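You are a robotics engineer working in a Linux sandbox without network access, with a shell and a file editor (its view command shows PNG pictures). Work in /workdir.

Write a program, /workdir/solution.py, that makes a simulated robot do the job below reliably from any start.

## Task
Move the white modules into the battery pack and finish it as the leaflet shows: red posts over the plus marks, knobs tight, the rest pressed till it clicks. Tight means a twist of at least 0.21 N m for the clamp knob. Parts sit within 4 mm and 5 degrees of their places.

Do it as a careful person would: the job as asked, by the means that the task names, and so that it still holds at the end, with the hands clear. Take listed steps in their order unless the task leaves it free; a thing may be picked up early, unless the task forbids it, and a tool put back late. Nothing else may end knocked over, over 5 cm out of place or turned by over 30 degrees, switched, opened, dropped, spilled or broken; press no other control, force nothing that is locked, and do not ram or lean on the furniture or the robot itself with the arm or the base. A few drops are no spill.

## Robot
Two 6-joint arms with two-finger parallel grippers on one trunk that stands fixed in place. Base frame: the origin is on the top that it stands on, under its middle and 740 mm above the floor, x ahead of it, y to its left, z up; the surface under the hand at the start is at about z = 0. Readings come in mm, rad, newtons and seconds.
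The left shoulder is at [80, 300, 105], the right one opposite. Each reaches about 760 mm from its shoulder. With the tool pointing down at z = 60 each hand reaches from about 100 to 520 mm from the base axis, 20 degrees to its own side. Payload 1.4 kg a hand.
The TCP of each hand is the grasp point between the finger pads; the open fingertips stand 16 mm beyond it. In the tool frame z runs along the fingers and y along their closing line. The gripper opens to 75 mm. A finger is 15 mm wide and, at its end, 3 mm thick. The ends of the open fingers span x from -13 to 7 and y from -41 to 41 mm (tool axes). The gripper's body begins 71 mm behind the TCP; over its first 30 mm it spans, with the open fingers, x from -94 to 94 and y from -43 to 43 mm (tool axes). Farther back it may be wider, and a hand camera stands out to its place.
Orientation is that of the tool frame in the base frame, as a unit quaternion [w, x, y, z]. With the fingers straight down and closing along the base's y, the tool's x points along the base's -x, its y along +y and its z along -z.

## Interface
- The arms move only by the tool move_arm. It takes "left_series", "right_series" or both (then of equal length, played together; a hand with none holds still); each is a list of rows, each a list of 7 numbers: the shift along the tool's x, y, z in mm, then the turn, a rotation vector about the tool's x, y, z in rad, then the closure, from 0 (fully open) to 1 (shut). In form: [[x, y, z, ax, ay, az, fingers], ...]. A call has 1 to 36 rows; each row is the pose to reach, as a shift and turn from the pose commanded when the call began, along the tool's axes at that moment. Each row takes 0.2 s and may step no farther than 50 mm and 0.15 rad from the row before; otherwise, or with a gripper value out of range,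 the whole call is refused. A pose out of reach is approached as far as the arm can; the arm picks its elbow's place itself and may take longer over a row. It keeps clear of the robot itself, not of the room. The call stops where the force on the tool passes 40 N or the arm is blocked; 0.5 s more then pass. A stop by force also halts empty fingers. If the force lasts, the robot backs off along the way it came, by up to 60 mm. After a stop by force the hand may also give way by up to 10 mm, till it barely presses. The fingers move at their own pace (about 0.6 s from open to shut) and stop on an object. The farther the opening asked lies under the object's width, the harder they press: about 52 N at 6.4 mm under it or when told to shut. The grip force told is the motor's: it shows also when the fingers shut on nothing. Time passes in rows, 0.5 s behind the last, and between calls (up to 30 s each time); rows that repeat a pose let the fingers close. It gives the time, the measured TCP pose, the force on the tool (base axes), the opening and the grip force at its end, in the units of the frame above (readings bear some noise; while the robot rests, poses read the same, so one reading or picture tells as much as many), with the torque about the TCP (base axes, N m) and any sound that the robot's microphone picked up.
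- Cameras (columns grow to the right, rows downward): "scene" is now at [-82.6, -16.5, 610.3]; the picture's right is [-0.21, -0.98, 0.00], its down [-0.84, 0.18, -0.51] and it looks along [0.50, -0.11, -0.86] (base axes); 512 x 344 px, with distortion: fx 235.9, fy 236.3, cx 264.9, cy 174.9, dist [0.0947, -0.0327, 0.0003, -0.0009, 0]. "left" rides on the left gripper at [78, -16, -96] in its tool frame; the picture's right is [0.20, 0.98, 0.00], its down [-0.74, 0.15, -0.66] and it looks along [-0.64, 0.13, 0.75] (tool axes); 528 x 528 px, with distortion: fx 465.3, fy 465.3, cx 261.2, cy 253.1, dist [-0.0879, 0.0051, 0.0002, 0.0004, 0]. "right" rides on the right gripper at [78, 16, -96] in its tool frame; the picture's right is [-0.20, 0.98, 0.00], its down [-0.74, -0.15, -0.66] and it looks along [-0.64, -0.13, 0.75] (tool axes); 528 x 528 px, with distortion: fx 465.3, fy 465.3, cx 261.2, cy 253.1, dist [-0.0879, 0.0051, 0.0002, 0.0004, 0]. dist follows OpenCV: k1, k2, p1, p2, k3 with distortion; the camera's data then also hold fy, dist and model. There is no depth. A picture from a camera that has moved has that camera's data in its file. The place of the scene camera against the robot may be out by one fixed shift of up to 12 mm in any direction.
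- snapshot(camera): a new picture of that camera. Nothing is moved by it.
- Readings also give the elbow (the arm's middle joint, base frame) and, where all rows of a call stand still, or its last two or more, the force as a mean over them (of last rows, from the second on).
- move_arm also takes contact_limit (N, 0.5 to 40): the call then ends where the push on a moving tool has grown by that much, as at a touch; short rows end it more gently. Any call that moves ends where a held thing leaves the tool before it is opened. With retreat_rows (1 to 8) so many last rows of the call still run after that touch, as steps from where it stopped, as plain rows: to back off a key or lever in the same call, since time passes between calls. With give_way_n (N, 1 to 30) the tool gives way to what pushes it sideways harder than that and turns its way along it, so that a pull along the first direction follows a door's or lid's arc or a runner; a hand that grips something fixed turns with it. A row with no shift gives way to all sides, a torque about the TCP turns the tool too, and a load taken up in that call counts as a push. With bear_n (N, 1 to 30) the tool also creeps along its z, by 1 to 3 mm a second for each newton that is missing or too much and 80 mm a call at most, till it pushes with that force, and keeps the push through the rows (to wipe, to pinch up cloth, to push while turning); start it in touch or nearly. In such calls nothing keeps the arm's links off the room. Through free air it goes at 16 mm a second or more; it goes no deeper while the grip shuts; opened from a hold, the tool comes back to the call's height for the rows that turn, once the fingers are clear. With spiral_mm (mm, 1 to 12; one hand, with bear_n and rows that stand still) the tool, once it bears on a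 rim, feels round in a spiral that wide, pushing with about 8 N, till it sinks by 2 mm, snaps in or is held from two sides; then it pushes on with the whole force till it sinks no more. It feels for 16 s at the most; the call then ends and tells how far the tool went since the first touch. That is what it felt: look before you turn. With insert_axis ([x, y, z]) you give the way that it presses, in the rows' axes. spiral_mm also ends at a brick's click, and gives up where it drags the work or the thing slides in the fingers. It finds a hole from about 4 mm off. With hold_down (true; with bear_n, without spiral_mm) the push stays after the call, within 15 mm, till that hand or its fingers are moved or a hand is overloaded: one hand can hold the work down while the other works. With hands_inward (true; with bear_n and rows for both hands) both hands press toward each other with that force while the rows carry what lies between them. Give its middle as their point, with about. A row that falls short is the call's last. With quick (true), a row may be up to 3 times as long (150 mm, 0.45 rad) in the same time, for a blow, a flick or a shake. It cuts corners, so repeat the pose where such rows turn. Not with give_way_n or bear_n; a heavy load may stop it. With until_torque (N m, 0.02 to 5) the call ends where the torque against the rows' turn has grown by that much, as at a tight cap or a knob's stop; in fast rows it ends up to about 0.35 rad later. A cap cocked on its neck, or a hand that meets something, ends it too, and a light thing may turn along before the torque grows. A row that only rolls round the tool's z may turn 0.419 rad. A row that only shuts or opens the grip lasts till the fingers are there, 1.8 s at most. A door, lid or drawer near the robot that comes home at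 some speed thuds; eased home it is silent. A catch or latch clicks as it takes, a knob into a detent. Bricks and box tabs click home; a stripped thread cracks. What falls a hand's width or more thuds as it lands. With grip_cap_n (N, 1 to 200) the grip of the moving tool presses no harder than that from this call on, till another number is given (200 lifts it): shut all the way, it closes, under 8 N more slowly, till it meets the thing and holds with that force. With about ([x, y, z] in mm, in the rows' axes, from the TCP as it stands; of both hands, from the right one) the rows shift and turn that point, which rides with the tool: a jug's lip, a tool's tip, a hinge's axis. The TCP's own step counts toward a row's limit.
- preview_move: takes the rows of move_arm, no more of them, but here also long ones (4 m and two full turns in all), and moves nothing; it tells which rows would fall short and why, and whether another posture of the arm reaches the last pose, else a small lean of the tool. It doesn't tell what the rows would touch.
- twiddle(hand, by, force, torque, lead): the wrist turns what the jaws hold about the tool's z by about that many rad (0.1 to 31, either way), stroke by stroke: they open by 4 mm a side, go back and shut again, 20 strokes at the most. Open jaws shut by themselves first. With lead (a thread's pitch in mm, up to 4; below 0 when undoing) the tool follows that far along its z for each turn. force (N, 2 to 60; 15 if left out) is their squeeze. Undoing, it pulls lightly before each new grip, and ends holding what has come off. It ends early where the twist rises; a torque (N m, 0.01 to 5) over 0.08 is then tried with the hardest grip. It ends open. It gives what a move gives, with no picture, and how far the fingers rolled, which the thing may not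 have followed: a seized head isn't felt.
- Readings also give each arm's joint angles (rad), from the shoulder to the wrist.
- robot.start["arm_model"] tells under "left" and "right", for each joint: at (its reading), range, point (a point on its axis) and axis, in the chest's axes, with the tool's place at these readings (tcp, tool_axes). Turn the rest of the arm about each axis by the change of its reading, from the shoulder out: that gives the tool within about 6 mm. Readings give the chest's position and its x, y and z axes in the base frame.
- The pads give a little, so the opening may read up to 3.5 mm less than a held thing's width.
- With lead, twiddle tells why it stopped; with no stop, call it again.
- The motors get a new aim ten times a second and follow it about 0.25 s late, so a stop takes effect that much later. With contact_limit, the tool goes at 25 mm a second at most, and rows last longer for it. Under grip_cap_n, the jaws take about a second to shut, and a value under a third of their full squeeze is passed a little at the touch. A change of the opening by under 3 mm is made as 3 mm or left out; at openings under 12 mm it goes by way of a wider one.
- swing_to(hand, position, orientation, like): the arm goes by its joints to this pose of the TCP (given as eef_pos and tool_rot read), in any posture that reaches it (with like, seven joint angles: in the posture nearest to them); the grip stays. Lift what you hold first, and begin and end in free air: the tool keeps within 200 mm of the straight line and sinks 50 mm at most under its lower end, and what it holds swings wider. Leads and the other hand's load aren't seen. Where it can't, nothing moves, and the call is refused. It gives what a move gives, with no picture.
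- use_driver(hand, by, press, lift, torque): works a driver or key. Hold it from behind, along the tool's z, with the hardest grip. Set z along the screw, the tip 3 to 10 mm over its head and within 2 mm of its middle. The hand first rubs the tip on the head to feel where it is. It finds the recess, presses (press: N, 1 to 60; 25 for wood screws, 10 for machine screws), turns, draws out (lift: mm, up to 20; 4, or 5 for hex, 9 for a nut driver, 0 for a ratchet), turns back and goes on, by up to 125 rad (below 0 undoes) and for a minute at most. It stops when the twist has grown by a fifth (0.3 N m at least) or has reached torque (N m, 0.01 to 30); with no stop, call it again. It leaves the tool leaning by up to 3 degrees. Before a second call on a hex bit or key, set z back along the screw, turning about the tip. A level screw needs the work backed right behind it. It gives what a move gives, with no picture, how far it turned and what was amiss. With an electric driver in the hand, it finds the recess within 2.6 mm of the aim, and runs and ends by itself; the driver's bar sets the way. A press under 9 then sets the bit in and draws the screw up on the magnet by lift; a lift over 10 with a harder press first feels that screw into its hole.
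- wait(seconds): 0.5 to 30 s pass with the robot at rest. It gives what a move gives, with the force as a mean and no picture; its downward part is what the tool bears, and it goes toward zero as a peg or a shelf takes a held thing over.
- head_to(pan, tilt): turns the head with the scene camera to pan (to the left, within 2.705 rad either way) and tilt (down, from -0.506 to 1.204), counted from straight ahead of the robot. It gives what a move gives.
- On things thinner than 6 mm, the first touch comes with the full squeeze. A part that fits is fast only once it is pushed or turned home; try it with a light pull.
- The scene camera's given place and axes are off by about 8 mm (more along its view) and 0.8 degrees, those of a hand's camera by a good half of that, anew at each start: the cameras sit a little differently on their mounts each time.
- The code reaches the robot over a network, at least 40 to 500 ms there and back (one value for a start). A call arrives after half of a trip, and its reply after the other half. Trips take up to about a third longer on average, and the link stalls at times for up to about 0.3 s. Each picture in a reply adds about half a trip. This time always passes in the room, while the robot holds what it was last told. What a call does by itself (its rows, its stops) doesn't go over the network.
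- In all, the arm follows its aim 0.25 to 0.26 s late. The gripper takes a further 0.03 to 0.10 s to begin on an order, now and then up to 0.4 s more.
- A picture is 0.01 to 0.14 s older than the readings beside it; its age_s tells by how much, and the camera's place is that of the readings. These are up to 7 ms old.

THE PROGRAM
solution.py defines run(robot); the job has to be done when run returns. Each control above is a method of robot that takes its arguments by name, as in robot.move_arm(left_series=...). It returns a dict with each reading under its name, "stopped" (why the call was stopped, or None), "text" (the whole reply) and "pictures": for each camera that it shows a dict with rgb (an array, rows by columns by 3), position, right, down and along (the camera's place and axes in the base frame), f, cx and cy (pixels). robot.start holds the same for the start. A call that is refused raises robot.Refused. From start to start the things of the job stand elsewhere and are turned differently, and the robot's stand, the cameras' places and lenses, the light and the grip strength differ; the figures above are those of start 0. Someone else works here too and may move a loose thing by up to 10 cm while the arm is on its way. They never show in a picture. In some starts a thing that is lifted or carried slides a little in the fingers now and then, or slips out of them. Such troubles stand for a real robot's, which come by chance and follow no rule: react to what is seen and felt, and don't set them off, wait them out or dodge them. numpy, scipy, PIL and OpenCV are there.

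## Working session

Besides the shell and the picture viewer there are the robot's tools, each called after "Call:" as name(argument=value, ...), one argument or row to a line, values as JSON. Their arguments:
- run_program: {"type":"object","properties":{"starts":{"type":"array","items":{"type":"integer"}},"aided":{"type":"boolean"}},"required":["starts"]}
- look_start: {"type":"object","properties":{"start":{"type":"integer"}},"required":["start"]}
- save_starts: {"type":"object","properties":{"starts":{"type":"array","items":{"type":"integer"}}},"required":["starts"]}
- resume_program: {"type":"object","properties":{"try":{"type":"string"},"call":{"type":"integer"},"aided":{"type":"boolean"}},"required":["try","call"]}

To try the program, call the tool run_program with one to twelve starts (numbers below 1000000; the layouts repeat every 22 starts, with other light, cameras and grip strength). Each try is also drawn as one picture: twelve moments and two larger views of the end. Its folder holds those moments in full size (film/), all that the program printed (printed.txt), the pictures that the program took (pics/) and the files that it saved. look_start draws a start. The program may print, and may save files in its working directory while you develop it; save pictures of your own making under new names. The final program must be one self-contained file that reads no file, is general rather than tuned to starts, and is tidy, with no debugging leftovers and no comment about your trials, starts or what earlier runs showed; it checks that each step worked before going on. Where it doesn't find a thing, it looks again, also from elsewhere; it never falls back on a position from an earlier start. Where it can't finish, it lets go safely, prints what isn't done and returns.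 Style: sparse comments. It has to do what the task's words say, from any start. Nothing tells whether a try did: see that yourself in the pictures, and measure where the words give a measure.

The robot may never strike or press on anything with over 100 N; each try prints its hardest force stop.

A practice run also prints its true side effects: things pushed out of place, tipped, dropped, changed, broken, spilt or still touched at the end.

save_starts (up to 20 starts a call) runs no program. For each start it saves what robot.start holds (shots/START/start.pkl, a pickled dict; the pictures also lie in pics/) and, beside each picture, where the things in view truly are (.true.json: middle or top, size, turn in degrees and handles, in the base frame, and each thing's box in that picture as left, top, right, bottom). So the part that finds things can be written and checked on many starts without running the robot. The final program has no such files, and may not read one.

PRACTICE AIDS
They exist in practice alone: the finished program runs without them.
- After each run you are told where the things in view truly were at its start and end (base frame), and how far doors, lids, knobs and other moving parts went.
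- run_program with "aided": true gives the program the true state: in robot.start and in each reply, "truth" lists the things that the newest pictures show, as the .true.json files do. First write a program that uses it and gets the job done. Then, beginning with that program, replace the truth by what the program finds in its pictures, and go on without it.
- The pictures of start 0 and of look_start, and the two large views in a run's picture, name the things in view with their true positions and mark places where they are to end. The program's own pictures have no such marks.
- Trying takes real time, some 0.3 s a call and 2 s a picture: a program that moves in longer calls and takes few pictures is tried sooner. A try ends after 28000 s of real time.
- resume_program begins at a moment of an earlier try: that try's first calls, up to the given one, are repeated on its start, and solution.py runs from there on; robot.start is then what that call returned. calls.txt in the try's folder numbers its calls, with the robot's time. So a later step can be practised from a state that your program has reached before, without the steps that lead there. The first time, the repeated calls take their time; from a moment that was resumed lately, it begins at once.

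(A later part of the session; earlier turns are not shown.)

```bash
cd /workdir; cat src/k_work.py
```

```text
# The job: the leaflet's steps, in their order.

NOTCH, KNOB_GAP, KNOB_TOOL = 7.2 * DEG, 48.0, 112.0
THREAD_TOP, PITCH, TIGHT = 82.3, 1.0, 0.4
CLICKING = (LINK, RED_CAP, BLACK_CAP, MONITOR, PLUG)


class Seat:
    """A part's place in the chassis; where its mouth is open to one side, the part passes it that wide along x."""

    def __init__(self, kind, x, y, z, mouth, yaw=0.0, wide=0.0):
        self.kind, self.local, self.mouth, self.wide = kind, flat(x, y, yaw, z), mouth, wide
        self.thing, self.meant, self.fast, self.turns, self.presses = None, None, False, 0.0, 0


def leaflet_steps():
    return [[Seat(MODULE, (k - 1.5) * BAY, 0, FLOOR, 18, k * math.pi) for k in range(4)],
            [Seat(SPACER, k * BAY, 0, FLOOR, 57, wide=2.5 * int(k / 2)) for k in range(-2, 3)],
            [Seat(FRAME, 0, 0, 68, 16)],
            [Seat(KNOB, s * STUD, 0, THREAD_TOP, 2) for s in BOTH],
            [Seat(LINK, k * BAY, POST if k else -POST, 70.5, 11.5) for k in range(-1, 2)],
            [Seat(RED_CAP, 1.5 * BAY, -POST, 70.3, 11.7)],
            [Seat(BLACK_CAP, -1.5 * BAY, -POST, 70.3, 11.7)],
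            [Seat(MONITOR, -75, -94, 12, 9.2)],
            [Seat(PLUG, 75, -94, 12, 9.2)]]


class Job(Handler):
    def __init__(self, robot):
        super().__init__(robot)
        self.steps, self.promise = leaflet_steps(), None

    def seat_pose(self, seat):
        T = self.chassis.T @ seat.local
        if seat.kind in (LINK, RED_CAP, BLACK_CAP):
            posts = np.array([apply(inv(T) @ module.T, (0, s * POST, 59.5)) for module in self.world.all(MODULE) for s in BOTH])
            posts = posts[np.linalg.norm(posts, axis=1) < 45]
            slope = (posts[-1, 1] - posts[0, 1]) / (posts[-1, 0] - posts[0, 0]) if len(posts) > 1 else 0.0
            T = T @ flat(*posts.mean(0)[:2], slope)
        return T

    def route(self, thing, seats):
        kind = thing.kind
        goals = [Stop(functools.partial(self.seat_pose, seat), turn, seat.mouth, self.chassis, seat)
                 for seat in seats for turn in turns_of(kind)]
        sockets = [Stop(lambda s=stand: s.T @ pose((44 if kind is PLUG else -44, 0, 6.7)), turn, 9.3, stand)
                   for stand in self.world.all(STAND) for turn in (0, math.pi) if kind in (MONITOR, PLUG)]
        return self.planner.route(thing, goals, sockets)

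    def adopt(self, thing, route):
        """Takes a route as the plan; where it costs more than the last plan promised, that one is not to be made again."""
        planned_for, cost, tools = self.promise or (None, 0.0, [])
        if planned_for is thing and route.cost > cost + 2:
            dbg('LETDOWN %.1f %.1f' % (cost, route.cost)) #dbg
            self.planner.failures += tools
        self.promise = (thing, route.cost, route.tools)
        return route

    def clicked(self, arm, most, least=8):
        """Presses harder step by step; gives whether a click was heard."""
        with contextlib.suppress(Trouble):
            for force in range(least, most + 1, 4):
                if arm.heard("snap", "click"):
                    break
                arm.follow([arm.joints_for(shifted(arm.tool, (0, 0, -2)))], push=force)
                dbg('press', force, arm.tool[:3, 3], arm.sounds) #dbg
        return arm.heard("snap", "click")

    def is_on_rim(self, arm):
        """Whether the plug fails to yield; it sticks so early that only pressing tells, and pressed hard on the rim it tips."""
        self.clicked(arm, 8)
        height = arm.tool[2, 3]
        return not self.clicked(arm, 20, 12) and height - arm.tool[2, 3] < 3

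    def pushed_in(self, thing, stop):
        """Presses a part that has found its way in."""
        seat, arm, inside = stop.seat, self.arms[thing.hand], min(stop.mouth - 3, 8)
        if self.height_over(thing, stop) > (stop.mouth - 0.5 if seat.kind is PLUG else inside):
            return False
        seat.presses += 1
        if seat.kind is PLUG and seat.presses < 6 and self.is_on_rim(arm):
            inside = -np.inf
        elif seat.kind in CLICKING:
            seat.fast = self.clicked(arm, 28, max(8, int(arm.push) + 4))
        else:
            self.clicked(arm, 8)
            inside = {FRAME: 3.5, SPACER: 5.0}.get(seat.kind, inside)
            seat.fast = self.height_over(thing, stop) < inside
            dbg('depth %.1f' % self.height_over(thing, stop)) #dbg
        if not seat.fast:
            arm.follow([arm.posture.q], push=3)
        return seat.fast or seat.kind in CLICKING and self.height_over(thing, stop) < inside

    def fit_in(self, thing, stop):
        seat, hand = stop.seat, thing.hand
        self.enter(thing, stop, functools.partial(self.start_thread if seat.kind is KNOB else self.pushed_in, thing, stop))
        seat.thing, seat.meant = thing, inv(self.chassis.T) @ stop.pose()
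        self.let_go(thing, stop)
        self.check(seat, hand)

    def sits(self, seat):
        """Whether a part is in its place or, if it has yet to click, at least stuck in it."""
        off = difference(inv(self.chassis.T) @ seat.thing.T, seat.meant)
        shift, tilt = (8.5, 22) if seat.kind in CLICKING and not seat.fast else (6, 8) if seat.kind is PLUG else (3.5, 4)
        if np.linalg.norm(off[:3]) > 1.8 or np.linalg.norm(off[3:5]) > 2 * DEG: dbg('sits', mmdeg(off)) #dbg
        return np.linalg.norm(off[:3]) < shift and np.linalg.norm(off[3:5]) < tilt * DEG

    def check(self, seat, hand):
        """Looks whether a part sits in its place; a small one that shows in no picture is judged by how it went in."""
        thing, seen = seat.thing, False
        for aside in (0, 0.6, -0.6):
            if aside:
                dbg('NOT SEEN SEATED') #dbg
                self.world.loosen(thing.at, spread(1.5, 2))
                hand = self.bring_camera(thing.T[:3, 3], 240, aside)
            if hand and self.sees(hand, thing, self.eyes.take(hand)):
                seen = True
                if self.sits(seat):
                    return
        if seen or not seat.fast or seat.kind in LARGE:
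            if not seen:
                self.eyes.lose(thing)
            self.unseat(seat)

    @staticmethod
    def unseat(seat):
        seat.thing.loose = True
        seat.thing, seat.fast, seat.turns = None, False, 0.0
        raise Trouble(f"the {seat.kind.name} does not sit in its place")

    def press_home(self, seat):
        """Presses a part from above with the shut fingers till it clicks."""
        thing, heard, proud = seat.thing, False, []
        obstacles = self.planner.obstacles(without=thing)
        for x in {LINK: (0, -22, 22), MONITOR: (0, -18, 18)}.get(seat.kind, (0, 0)):
            top = (x, 0, thing.shape.high[2])
            tools = [pose(apply(thing.T, top), down(yaw, lean)) @ pose((0, 0, -16))
                     for lean in (0, 0.2, -0.2, 0.45, -0.45, 0.7, -0.7) for yaw in np.arange(12) * math.pi / 6]
            options = [(min(self.planner.margin(hand, shifted(T, (0, 0, 20))), 0.3) + T[2, 2] ** 2 - 0.1 * (hand in self.parked), hand, T)
                       for hand in HANDS for T in tools if self.planner.margin(hand, T) > 0.08 and self.planner.room(hand, T, 0, obstacles) > 3]
            if heard or not options:
                continue
            _, hand, T = max(options, key=lambda option: option[0])
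            arm = self.take_up(hand)
            arm.closure, arm.push_at = 1.0, np.array([-5 * np.sign(round(T[2, 0], 1)), 0, 16])
            self.travel(hand, shifted(T, (0, 0, 25)))
            self.sees(hand, thing, self.eyes.take(hand))
            T = shifted(T, apply(thing.T, top) - apply(T, arm.push_at))
            arm.settle(shifted(T, (0, 0, 8)), arm.push_at[None], 1.2)
            arm.sounds.clear()
            arm.move(T, 6, push=3)
            heard = self.clicked(arm, 32)
            arm.follow([arm.posture.q], push=3)
            proud.append(apply(arm.tool, arm.push_at)[2] - apply(self.chassis.T @ seat.meant, top)[2])
            dbg('proud', proud) #dbg
            arm.relax()
            arm.move(shifted(arm.tool, (0, 0, 25)), 10, touching=True)
        if not heard and max(proud, default=9) > 2:
            self.unseat(seat)
        seat.fast = True
        self.world.define(thing, self.chassis.T @ seat.meant, SEATED, self.world.place(self.chassis))
        self.check(seat, next(hand for hand in HANDS if hand not in self.parked))

    def free_turns(self, hand, tool_at, way):
        """The angles to which the tool can go round a knob, as far as the arm's limits and the room allow."""
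        obstacles = [(shape, at) for shape, at in self.planner.obstacles(hand) if shape in (LEAFLET.shape, TRUNK, *BERTHS)]
        turns = way * NOTCH * np.arange(41)
        for count, turn in enumerate(turns[1:], 1):
            if self.planner.margin(hand, tool_at(turn)) < 0.06 or self.planner.room(hand, tool_at(turn), KNOB_GAP, obstacles) < 8:
                break
        return turns[:count]

    def knob_hold(self, seat):
        """The hand for a knob, and its tool's pose by roll and rise: upright, or leaning as little as the reach demands."""
        def hold(hand, lean, roll, rise=0.0):
            pads = apply(self.chassis.T, (*seat.local[:2, 3], KNOB_TOOL - 8 + rise))
            bearing = math.atan2(*(pads - arm_foot(hand))[1::-1])
            return pose(pads, rz(bearing) @ ry(-lean) @ down(roll)) @ pose((0, 0, -8))

        for lean in np.arange(0, 0.26, 0.01):
            ease = {hand: min(self.planner.margin(hand, hold(hand, lean, 0.0)), 0.25) for hand in HANDS}
            if max(ease.values()) > 0.068:
                hand = max(HANDS, key=lambda hand: (ease[hand] > 0.068, ease[hand] - 0.006 * (hand in self.parked)))
                dbg('knob hold', hand, lean, ease) #dbg
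                return hand, functools.partial(hold, hand, lean)
        raise Missing("the knob is out of reach")

    def start_thread(self, thing, stop):
        """Turns a knob onto its stud and tries it with a light pull."""
        def tool_at(turn):
            return stop.pose() @ flat(0, 0, turn) @ inv(thing.T)

        arm, T = self.take_up(thing.hand), tool_at(0.0)
        arm.follow([arm.joints_for(tool_at(turn)) for turn in self.free_turns(arm.hand, tool_at, -1)], push=3, until_torque=0.35)
        turn, low = wrap(heading(arm.tool) - heading(T) + 2.5) - 2.5, arm.tool
        arm.follow([arm.joints_for(shifted(low, (0, 0, 5)))], push=-3)
        caught = arm.tool[2, 3] - low[2, 3] < 3.5 and arm.holds(thing.width)
        dbg('thread', turn / DEG, 'rise', arm.tool[2, 3] - low[2, 3]) #dbg
        if caught:
            stop.turn, stop.seat.turns = stop.turn + turn, -turn / (2 * math.pi)
        else:
            arm.follow([arm.joints_for(shifted(low, (0, 0, 12)))], touching=True)
            arm.follow(rows_through(arm.hand, [arm.posture.q, arm.joints_for(shifted(T, (0, 0, low[2, 3] - T[2, 3] + 12)))]))
        return caught

    def wind(self, seat, until=99.0):
        """Screws a knob down, stroke by stroke, till it is tight or has made that many turns."""
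        knob, world, width = seat.thing, self.world, KNOB.grasps[0].width
        hand, hold = self.knob_hold(seat)
        arm = self.take_up(hand)
        start, end = (self.free_turns(hand, hold, way)[-1] for way in (1, -1))
        stroke = start - end
        if stroke < 4 * NOTCH:
            raise Missing("there is no room to turn the knob")

        def rows(turns):
            return [arm.joints_for(hold(start - turn)) for turn in turns]

        def turned():
            return wrap(heading(hold(start)) - heading(arm.tool) - 2.5) + 2.5

        arm.closure = 1 - KNOB_GAP / FULL_GAP
        self.travel(hand, hold(start - NOTCH, 25))
        self.eyes.look(hand)
        arm.move(hold(start), 10)
        for _ in range(40):
            arm.settle(hold(start), FINGERTIPS, 1.8, 3)
            arm.grip(0)
            if not arm.holds(width):
                raise Trouble("the knob was missed")
            end, twist = min(stroke, 2 * math.pi * (until - seat.turns)), 0.0
            if arm.follow(rows(np.arange(NOTCH, end + NOTCH / 2, NOTCH)), touching=True, until_torque=TIGHT - 0.02):
                for q in rows(np.arange(turned() + 0.06, stroke, 0.06)[:8]):
                    if twist < TIGHT and arm.holds(width):
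                        arm.follow([q], touching=True)
                        twist = (STIFFNESS[5] * (q - arm.posture.q)[5] + arm.torque[2]) / 2
                        dbg('twist %.2f %.2f' % (twist, arm.torque[2])) #dbg
            seat.turns += turned() / (2 * math.pi)
            seat.fast = twist >= TIGHT and arm.holds(width)
            dbg('stroke %.0f turns %.2f' % (turned() / DEG, seat.turns), mmdeg(difference(arm.tool, hold(start - turned()))), '%.2f' % arm.torque[2], arm.posture.gap) #dbg
            arm.grip(KNOB_GAP)
            if seat.fast or seat.turns > until - 0.05:
                break
            arm.follow(rows(np.append(np.arange(turned() - NOTCH, 0, -NOTCH), 0)))
        else:
            raise Trouble("the knob does not get tight")
        T = self.chassis.T @ flat(*seat.local[:2, 3], 0, max(THREAD_TOP - PITCH * seat.turns, 75.5))
        world.define(knob, pose(T[:3, 3], rz(heading(arm.tool) + math.pi / 2 - 18 * DEG)), spread((0.4, 0.4, 1), (0.3, 0.3, 10)), world.place(self.chassis))
        world.loosen(world.all(FRAME)[0].at, spread((0.5, 0.5, 0.5), (0.3, 0.3, 0)))
        arm.move(shifted(arm.tool, (0, 0, 30)), 10)
        self.eyes.look(hand)

    def clamp(self, seats):
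        """Runs one knob down close to the frame before the other is tightened, so that the frame stays level."""
        near = THREAD_TOP - 76.8
        seats = sorted((seat for seat in seats if not seat.fast), key=lambda seat: self.nearer_hand(seat.thing.T[:3, 3]) in self.parked)
        if len(seats) == 2 and max(seat.turns for seat in seats) * PITCH < near - 0.1:
            self.wind(seats[0], near / PITCH)
        else:
            self.wind(min(seats, key=lambda seat: seat.turns))

    def advance(self, seats):
        """Does the next thing that a step needs."""
        free, thing = [seat for seat in seats if not seat.thing], self.held
        unfinished = [seat for seat in seats if seat.thing and not seat.fast]
        if thing:
            route = self.route(thing, free)
            if route is None:
                self.set_down(thing)
                raise (Missing if self.held else Trouble)(f"no way was found for the {thing}")
            (self.fit_in if route.stop.seat else self.put)(thing, self.adopt(thing, route).stop)
        elif unfinished and seats[0].kind is not KNOB:
            self.press_home(unfinished[0])
        elif not free:
            self.clamp(seats)
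        else:
            self.fetch(free)

    def fetch(self, seats):
        kind = seats[0].kind
        self.search([kind] + [FULL_RACK] * (kind is SPACER), patient=not any(thing.loose for thing in self.world.all(kind)))
        loose = [thing for thing in self.world.all(kind) if thing.loose]
        routes = [(route, thing) for thing in loose for route in [self.route(thing, seats)] if route]
        if routes:
            route, thing = min(routes, key=lambda option: (not option[1].dropped, option[0].cost))
            dbg('costs', [round(r[0], 1) for r, t in routes]) #dbg
            return self.pick(thing, self.adopt(thing, route).hand, route.grasp)
        for thing in loose:
            drag = self.planner.drag(thing)
            if drag:
                return self.draw_nearer(thing, *drag)
        for thing in loose:
            self.world.shake([thing], 5)
            if thing not in self.look_at(thing.T[:3, 3], 260):
                self.eyes.lose(thing)
        raise Missing(f"no {kind.name} was found within reach")

    def set_down(self, thing):
        """Sets the held thing on the table as it ought to rest or, failing that, as it hangs, to be looked for anew."""
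        tilts = [lying(thing.shape, down(0, lean) @ thing.T[:3, :3]) for lean in fan(0.75, 0.25)]
        for ways in (None, [(T, 0.1 * apply(T, thing.shape.middle)[2]) for T in tilts]):
            route = self.planner.search(thing, self.planner.table_stops(thing, ways), [])
            if route:
                self.put(thing, route.stop)
                if ways:
                    self.eyes.lose(thing)
                return

    def persist(self, action, done, patience):
        """Repeats an action till all is done, recovering from mishaps while the patience lasts."""
        for _ in range(6 * patience):
            if done() or patience <= 0:
                break
            checkpoint(self) #dbg
            self.attempt = None
            try:
                action()
            except (Trouble, self.robot.Refused, ValueError, LookupError) as trouble:
                print("Mishap:", trouble)
                if not isinstance(trouble, Trouble): dbg(traceback.format_exc()) #dbg
                dbg('TROUBLE', trouble) #dbg
                if CFG.get('halt'): raise #dbg
                patience -= {Missing: 3, Slip: 0.5}.get(type(trouble), 1)
                if self.attempt and not isinstance(trouble, Slip):
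                    self.planner.failures.append(self.attempt)
                if self.held:
                    self.held.setbacks += 1
                self.promise = None
                self.recover()
        return done()

    def work(self):
        going = self.persist(self.survey, lambda: self.surveyed, 6)
        for seats in self.steps:
            going = going and self.persist(lambda: self.advance(seats), lambda: all(seat.fast for seat in seats), 10 + 2 * len(seats))

    def finish(self):
        for action in (self.recover, lambda: self.held and self.set_down(self.held), lambda: self.park("left"),
                       lambda: self.park("right"), lambda: self.robot.head_to(pan=0.0, tilt=1.0)):
            with contextlib.suppress(Trouble, self.robot.Refused, ValueError, LookupError):
                action()
        left = [seat.kind.name for seats in self.steps for seat in seats if not seat.fast]
        print("Not done: " + ", ".join(left) if left else "The pack is finished.")
```

```bash
cd /workdir; cat src/j_job.py
```

```text
# Picking a part up and setting it down.

SLIDES = (spread((0.3, 0.1, 0.3), (0.2, 0.6, 0.2)), spread((4, 0.5, 4), (1, 6, 1)), spread((8, 1, 8), (2, 20, 2)))
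SEATED = spread((0.4, 0.4, 0.3), (0.3, 0.3, 0.3))
TRIES = ((0, 0), (0, 0), (0, 0), (2, 0), (-2, 0), (0, 0), (0, 2), (0, -2), (4, 0), (-4, 0))
FINGERTIPS = np.array([(0, -20, 10), (0, 20, 10)])


def key_points(kind):
    """Points on a part's foot that have to meet their places."""
    reach = {FRAME: (STUD, 0), LINK: (BAY / 2, 0), MODULE: (25, 58), SPACER: (0, 47), MONITOR: (20, 0), PLUG: (15, 0)}.get(kind, (0, 0))
    return np.array([(s * reach[0], s * reach[1], 0) for s in BOTH])


def heading(T):
    return yaw_of(T @ pose(R=ry(math.pi)))


def top_of(thing):
    return apply(thing.T, thing.shape.hull)[:, 2].max()


class Handler(Cell):
    def __init__(self, robot):
        super().__init__(robot)
        self.attempt = None

    @property
    def held(self):
        return next((thing for thing in self.world.things if thing.hand), None)

    def backed_off(self, hand, T, rise):
        """A pose that much higher, backed along the tool as far as the arm's reach allows."""
        back = -T[:3, 2] / max(-T[2, 2], 0.7)
        return self.planner.easiest(hand, [shifted(T, rise * (s * back + (1 - s) * Z)) for s in (1, 0.5, 0, 1.5)])

    def lift(self, hand, rise):
        arm = self.arms[hand]
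        if self.planner.margin(hand, shifted(arm.tool, (0, 0, rise))) > 0.02:
            arm.move(shifted(arm.tool, (0, 0, rise)), 10, touching=True)
        else:
            arm.follow(rows_through(hand, [arm.posture.q, self.planner.raised(hand, arm.posture.q, arm.reading[2, 3] + rise + 6)]),
                       touching=True)

    def sees(self, hand, thing, view):
        """Whether a thing shows about where it is thought to be; it may have tipped or not have gone all the way in."""
        self.eyes.look(hand, view)
        doubt = spread((4, 4, 2), (6, 6, 4) if thing.kind in (MONITOR, PLUG) or thing.dropped and thing.loose else (1.5, 1.5, 4))
        was = thing.T #dbg
        seen = thing in self.world.things and \
            self.world.best_fit(hand, view, thing, (0 * doubt, doubt), -thing.T[:3, :3] @ thing.shape.middle)
        if seen and thing.kind is FRAME:
            self.eyes.find_ends(hand, view, thing)
        if not seen or self.world.last_merit < 0.4 or angle_between(was, thing.T) > 3 * DEG or np.linalg.norm((was - thing.T)[:3, 3]) > 2.5: dbg('sees', seen, seen and '%.2f' % self.world.last_merit, mmdeg(difference(thing.T, was))) #dbg
        return seen

    def see_target(self, hand, thing, sd, surely=True):
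        self.world.loosen(thing.at, sd)
        view = self.eyes.take(hand)
        if self.sees(hand, thing, view):
            self.mind_way_up(hand, view, thing)
        elif surely or thing not in self.world.things or self.eyes.shown(hand, view, thing)[0] > 0.4:
            self.eyes.lose(thing)
            raise Trouble(f"the {thing} is not where it was")

    def mind_way_up(self, hand, view, thing):
        if self.eyes.is_upended(hand, view, thing):
            raise Slip(f"the {thing} is the other way up")

    def see_load(self, thing, others=()):
        """Fits the held thing, which may have slid, and the things that it is to meet; gives those of them that fit."""
        hand, helper = thing.hand, self.arms[thing.hand].other.hand
        if not self.arms[hand].holds(thing.width):
            raise Slip(f"the {thing} has slipped")
        view = self.eyes.take(hand)
        was = thing.T #dbg
        seen = self.world.best_fit(hand, view, thing, SLIDES, thing.T[:3, 3])
        if self.world.last_merit < 0.4 or np.linalg.norm(apply(thing.T, thing.shape.middle) - apply(was, thing.shape.middle)) > 2.5 or angle_between(was, thing.T) > 3 * DEG: dbg('load %.2f' % self.world.last_merit, mmdeg(difference(thing.T, was))) #dbg
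        fitted = self.eyes.track(hand, view, others)
        if seen:
            self.mind_way_up(hand, view, thing)
        if helper not in self.parked:
            was = inv(self.chassis.T) @ self.world.where(thing) #dbg
            view = self.eyes.take(helper)
            self.eyes.track(helper, view, others)
            if self.world.best_fit(helper, view, thing, (SLIDES[0] * (not seen), *SLIDES[1:]), thing.T[:3, 3]):
                seen = True
                self.mind_way_up(helper, view, thing)
            if thing.kind is FRAME:
                self.eyes.find_ends(helper, view, thing)
            dbg('helper %.2f' % self.world.last_merit, mmdeg(difference(inv(self.chassis.T) @ self.world.where(thing), was))) #dbg
        thing.unseen = 0 if seen else thing.unseen + 1
        return fitted

    def bring_helper(self, thing):
        """Sets the other hand's camera where it sees the held thing from another side."""
        helper = self.arms[thing.hand].other.hand
        points = apply(self.world.where(thing), key_points(thing.kind))
        target = min(points, key=lambda point: np.linalg.norm(point - arm_foot(helper)))
        across = math.atan2(*self.world.tool(thing.hand)[1::-1, 1]) - math.atan2(*(target - arm_foot(helper))[1::-1])
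        views = (self.planner.view_pose(helper, target, distance, wrap(across, math.pi)) for distance in (230, 400))
        T = next((T for T in views if T is not None), None)
        if CFG.get('nohelper'): T = None #dbg
        if T is not None:
            self.parked.discard(helper)
            with contextlib.suppress(NoWay):
                self.go(helper, self.arms[helper].joints_for(T))

    def take_hold(self, thing, hand, grasp):
        arm = self.take_up(hand)

        def tool_at(rise=0.0):
            return self.backed_off(hand, thing.T @ grasp.entry, rise)

        self.attempt = (hand, tool_at())
        gap = self.planner.opening(hand, tool_at(), grasp.span, self.planner.obstacles(without=thing))[0]
        dbg('pick', thing, hand, 'lean %.0f gap %.0f' % (math.acos(-tool_at()[2, 2]) / DEG, gap), thing.T[:3, 3], '' if grasp in thing.kind.grasps else 'MAKESHIFT %s %.0f' % (apply(grasp.T, (0, 0, 10)), angle_between(grasp.T, grasp.entry) / DEG)) #dbg
        depth = top_of(thing) - apply(tool_at(), (0, 0, 16))[2]
        arm.closure = 1 - gap / FULL_GAP
        self.travel(hand, tool_at(depth + 35))
        self.see_target(hand, thing, spread((2, 2, 0), (0, 0, 2)), surely=False)
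        arm.move(tool_at(depth + 6))
        self.see_target(hand, thing, spread((0.5, 0.5, 0), (0, 0, 0.5)))
        arm.settle(tool_at(depth + 6), FINGERTIPS, 0.3 * (gap - grasp.span), 3)
        arm.move(tool_at(), 10)
        self.eyes.track(hand, self.eyes.take(hand), [thing])
        if arm.miss(tool_at(), FINGERTIPS) > 7 or not arm.settle(tool_at(), FINGERTIPS, 1.3, 3) < 4:
            raise Trouble(f"the fingers do not get round the {thing}")
        off = mmdeg(difference(inv(tool_at()) @ arm.tool, np.eye(4))) #dbg
        arm.grip(0)
        dbg('at grasp', off, 'gap', arm.posture.gap, grasp.width) #dbg

    def draw_nearer(self, thing, hand, grasp, shift):
        arm = self.arms[hand]
        self.take_hold(thing, hand, grasp)
        before = arm.tool
        arm.move(shifted(before, shift), 8, touching=True)
        arm.grip(min(grasp.span + 14, FULL_GAP))
        thing.T = shifted(thing.T, (arm.tool - before)[:3, 3] * (1, 1, 0))
        arm.move(shifted(arm.tool, 55 * -arm.tool[:3, 2]), 10, touching=True)
        self.see_target(hand, thing, spread((12, 12, 0), (0, 0, 12)))

    def pick(self, thing, hand, grasp):
        arm, world, rise = self.arms[hand], self.world, self.planner.clear_rise(thing, thing.T)
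        self.take_hold(thing, hand, grasp)
        if not arm.holds(grasp.width):
            world.loosen(thing.at, spread((4, 4, 0), (0, 0, 6)))
            raise Trouble(f"the {thing} was missed")
        world.attach(thing, hand, grasp)
        if grasp not in thing.kind.grasps:
            world.loosen(thing.at, spread((2, 0.5, 2), (3, 4, 3)), thing.T[:3, 3])
            thing.setbacks, rise = 1, rise + 15
        self.lift(hand, rise)
        self.see_load(thing)

    def height_over(self, thing, stop):
        return apply(inv(stop.pose()) @ self.world.where(thing), key_points(thing.kind))[:, 2].max()

    def enter(self, thing, stop, has_entered):
        """Lowers the held thing onto a stop, looking and aiming anew till it has gone in."""
        hand, world = thing.hand, self.world
        arm = self.take_up(hand)
        beside = [stop.base] + [t for t in world.things if stop.seat and t.kind.mass and not t.loose] if stop.base else []

        def tool_at(rise):
            return stop.pose(rise) @ inv(thing.T)

        def hover():
            self.travel(hand, tool_at(self.planner.clear_rise(thing, stop.pose()) + 8))
            return self.see_load(thing, beside)

        def mind_hold():
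            room = self.planner.opening(hand, tool_at(0), thing.width, self.planner.obstacles())[1]
            if room < -2 or self.planner.margin(hand, tool_at(0)) < 0.01:
                raise Trouble(f"the {thing} has shifted in the fingers")
            if stop.base and thing.unseen > 2:
                raise Trouble(f"the {thing} does not hang as it should")

        def off(): #dbg
            return mmdeg(difference(inv(stop.pose()) @ world.where(thing), np.eye(4))) #dbg
        dbg('put', thing, stop.seat and stop.seat.local[:3, 3], 'lean %.0f' % (math.acos(-tool_at(0)[2, 2]) / DEG), stop.pose()[:3, 3]) #dbg
        self.attempt = (hand, tool_at(0))
        world.shake(beside, 0.7)
        if not hover() and beside:
            dbg('BASE NOT SEEN') #dbg
            self.regain(beside)
            hover()
        if thing.kind is FRAME:
            self.bring_helper(thing)
            self.see_load(thing, beside)
            arm.move(tool_at(self.height_over(thing, stop)), 10)
        arm.push_at = apply(thing.T, thing.shape.middle)
        deep, wide = stop.mouth > 30, self.chassis.T[:3, 0] * (stop.seat.wide if stop.seat else 0)
        for attempt, (ahead, aside) in enumerate(TRIES):
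            mind_hold()
            aim = rz(heading(arm.tool) + math.pi / 2 * deep) @ (ahead, aside, 0) * (0.7 if thing.kind is FRAME else 1)
            arm.move(shifted(tool_at(stop.mouth + 5), aim + wide), 10)
            if attempt == (0 if stop.cost or thing.kind is PLUG and stop.base or thing.unseen else 1):
                self.bring_helper(thing)
            self.see_load(thing, beside)
            mind_hold()
            if stop.base:
                arm.settle(shifted(tool_at(stop.mouth + 3), aim + wide), apply(thing.T, key_points(thing.kind)), 0.8)
            over = off() #dbg
            if deep:
                arm.move(shifted(tool_at(stop.mouth - 12), aim + wide), 6, touching=True)
                dbg('mouth', off()) #dbg
                if self.height_over(thing, stop) > stop.mouth - 6:
                    continue
                if wide.any():
                    arm.move(shifted(tool_at(stop.mouth - 18), aim), 6, touching=True)
            arm.sounds.clear()
            arm.move(shifted(tool_at(-1), aim), 6, push=3)
            dbg('over', over, 'down', off(), arm.sounds) #dbg
            if has_entered():
                return
        raise Trouble(f"the {thing} does not go in")

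    def put(self, thing, stop):
        self.enter(thing, stop, lambda: not stop.base or self.height_over(thing, stop) < min(stop.mouth - 3, 8))
        self.let_go(thing, stop)
        if thing.unseen:
            self.eyes.lose(thing)

    def let_go(self, thing, stop):
        hand, world = thing.hand, self.world
        arm = self.take_up(hand)
        gap = self.planner.opening(hand, arm.tool, thing.width, self.planner.obstacles())[0]
        if stop.seat:
            world.detach(thing, stop.pose(), SEATED, world.place(stop.base))
            thing.loose = False
        elif stop.base:
            world.detach(thing, stop.pose(), 2 * SEATED, world.place(stop.base))
        else:
            off = difference(world.where(thing), stop.pose()) * (1, 1, 0, 0, 0, 1)
            world.detach(thing, nudged(stop.pose(), off), spread((2, 2, 0.3), (0.5, 0.5, 2)), world.place(thing))
        arm.relax()
        arm.grip(gap)
        if arm.posture.gap < gap - 4:
            dbg('OPENING BLOCKED', gap, arm.posture.gap) #dbg
            arm.grip(max(arm.posture.gap - 3, thing.width + 3))
        arm.move(self.backed_off(hand, arm.tool, top_of(thing) - apply(arm.tool, (0, 0, 16))[2] + 25), 10)

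    def recover(self):
        """After a mishap: finds out what the hands still hold, and lifts them clear."""
        for hand, arm in self.arms.items():
            thing = arm.posture.held
            if hand in self.parked:
                continue
            if thing and not arm.holds(thing.width):
                self.world.detach(thing, self.world.where(thing), SEATED, None)
                self.eyes.lose(thing)
            with contextlib.suppress(Trouble):
                if arm.push:
                    arm.relax()
                if arm.closure == 1 and not arm.posture.held:
                    arm.grip(arm.posture.gap + 12)
                load = arm.posture.held
                lowest = apply(self.world.where(load), load.shape.hull)[:, 2].min() if load else arm.tool[2, 3] - 16
                if lowest < 115:
                    self.lift(hand, 125 - lowest)
```

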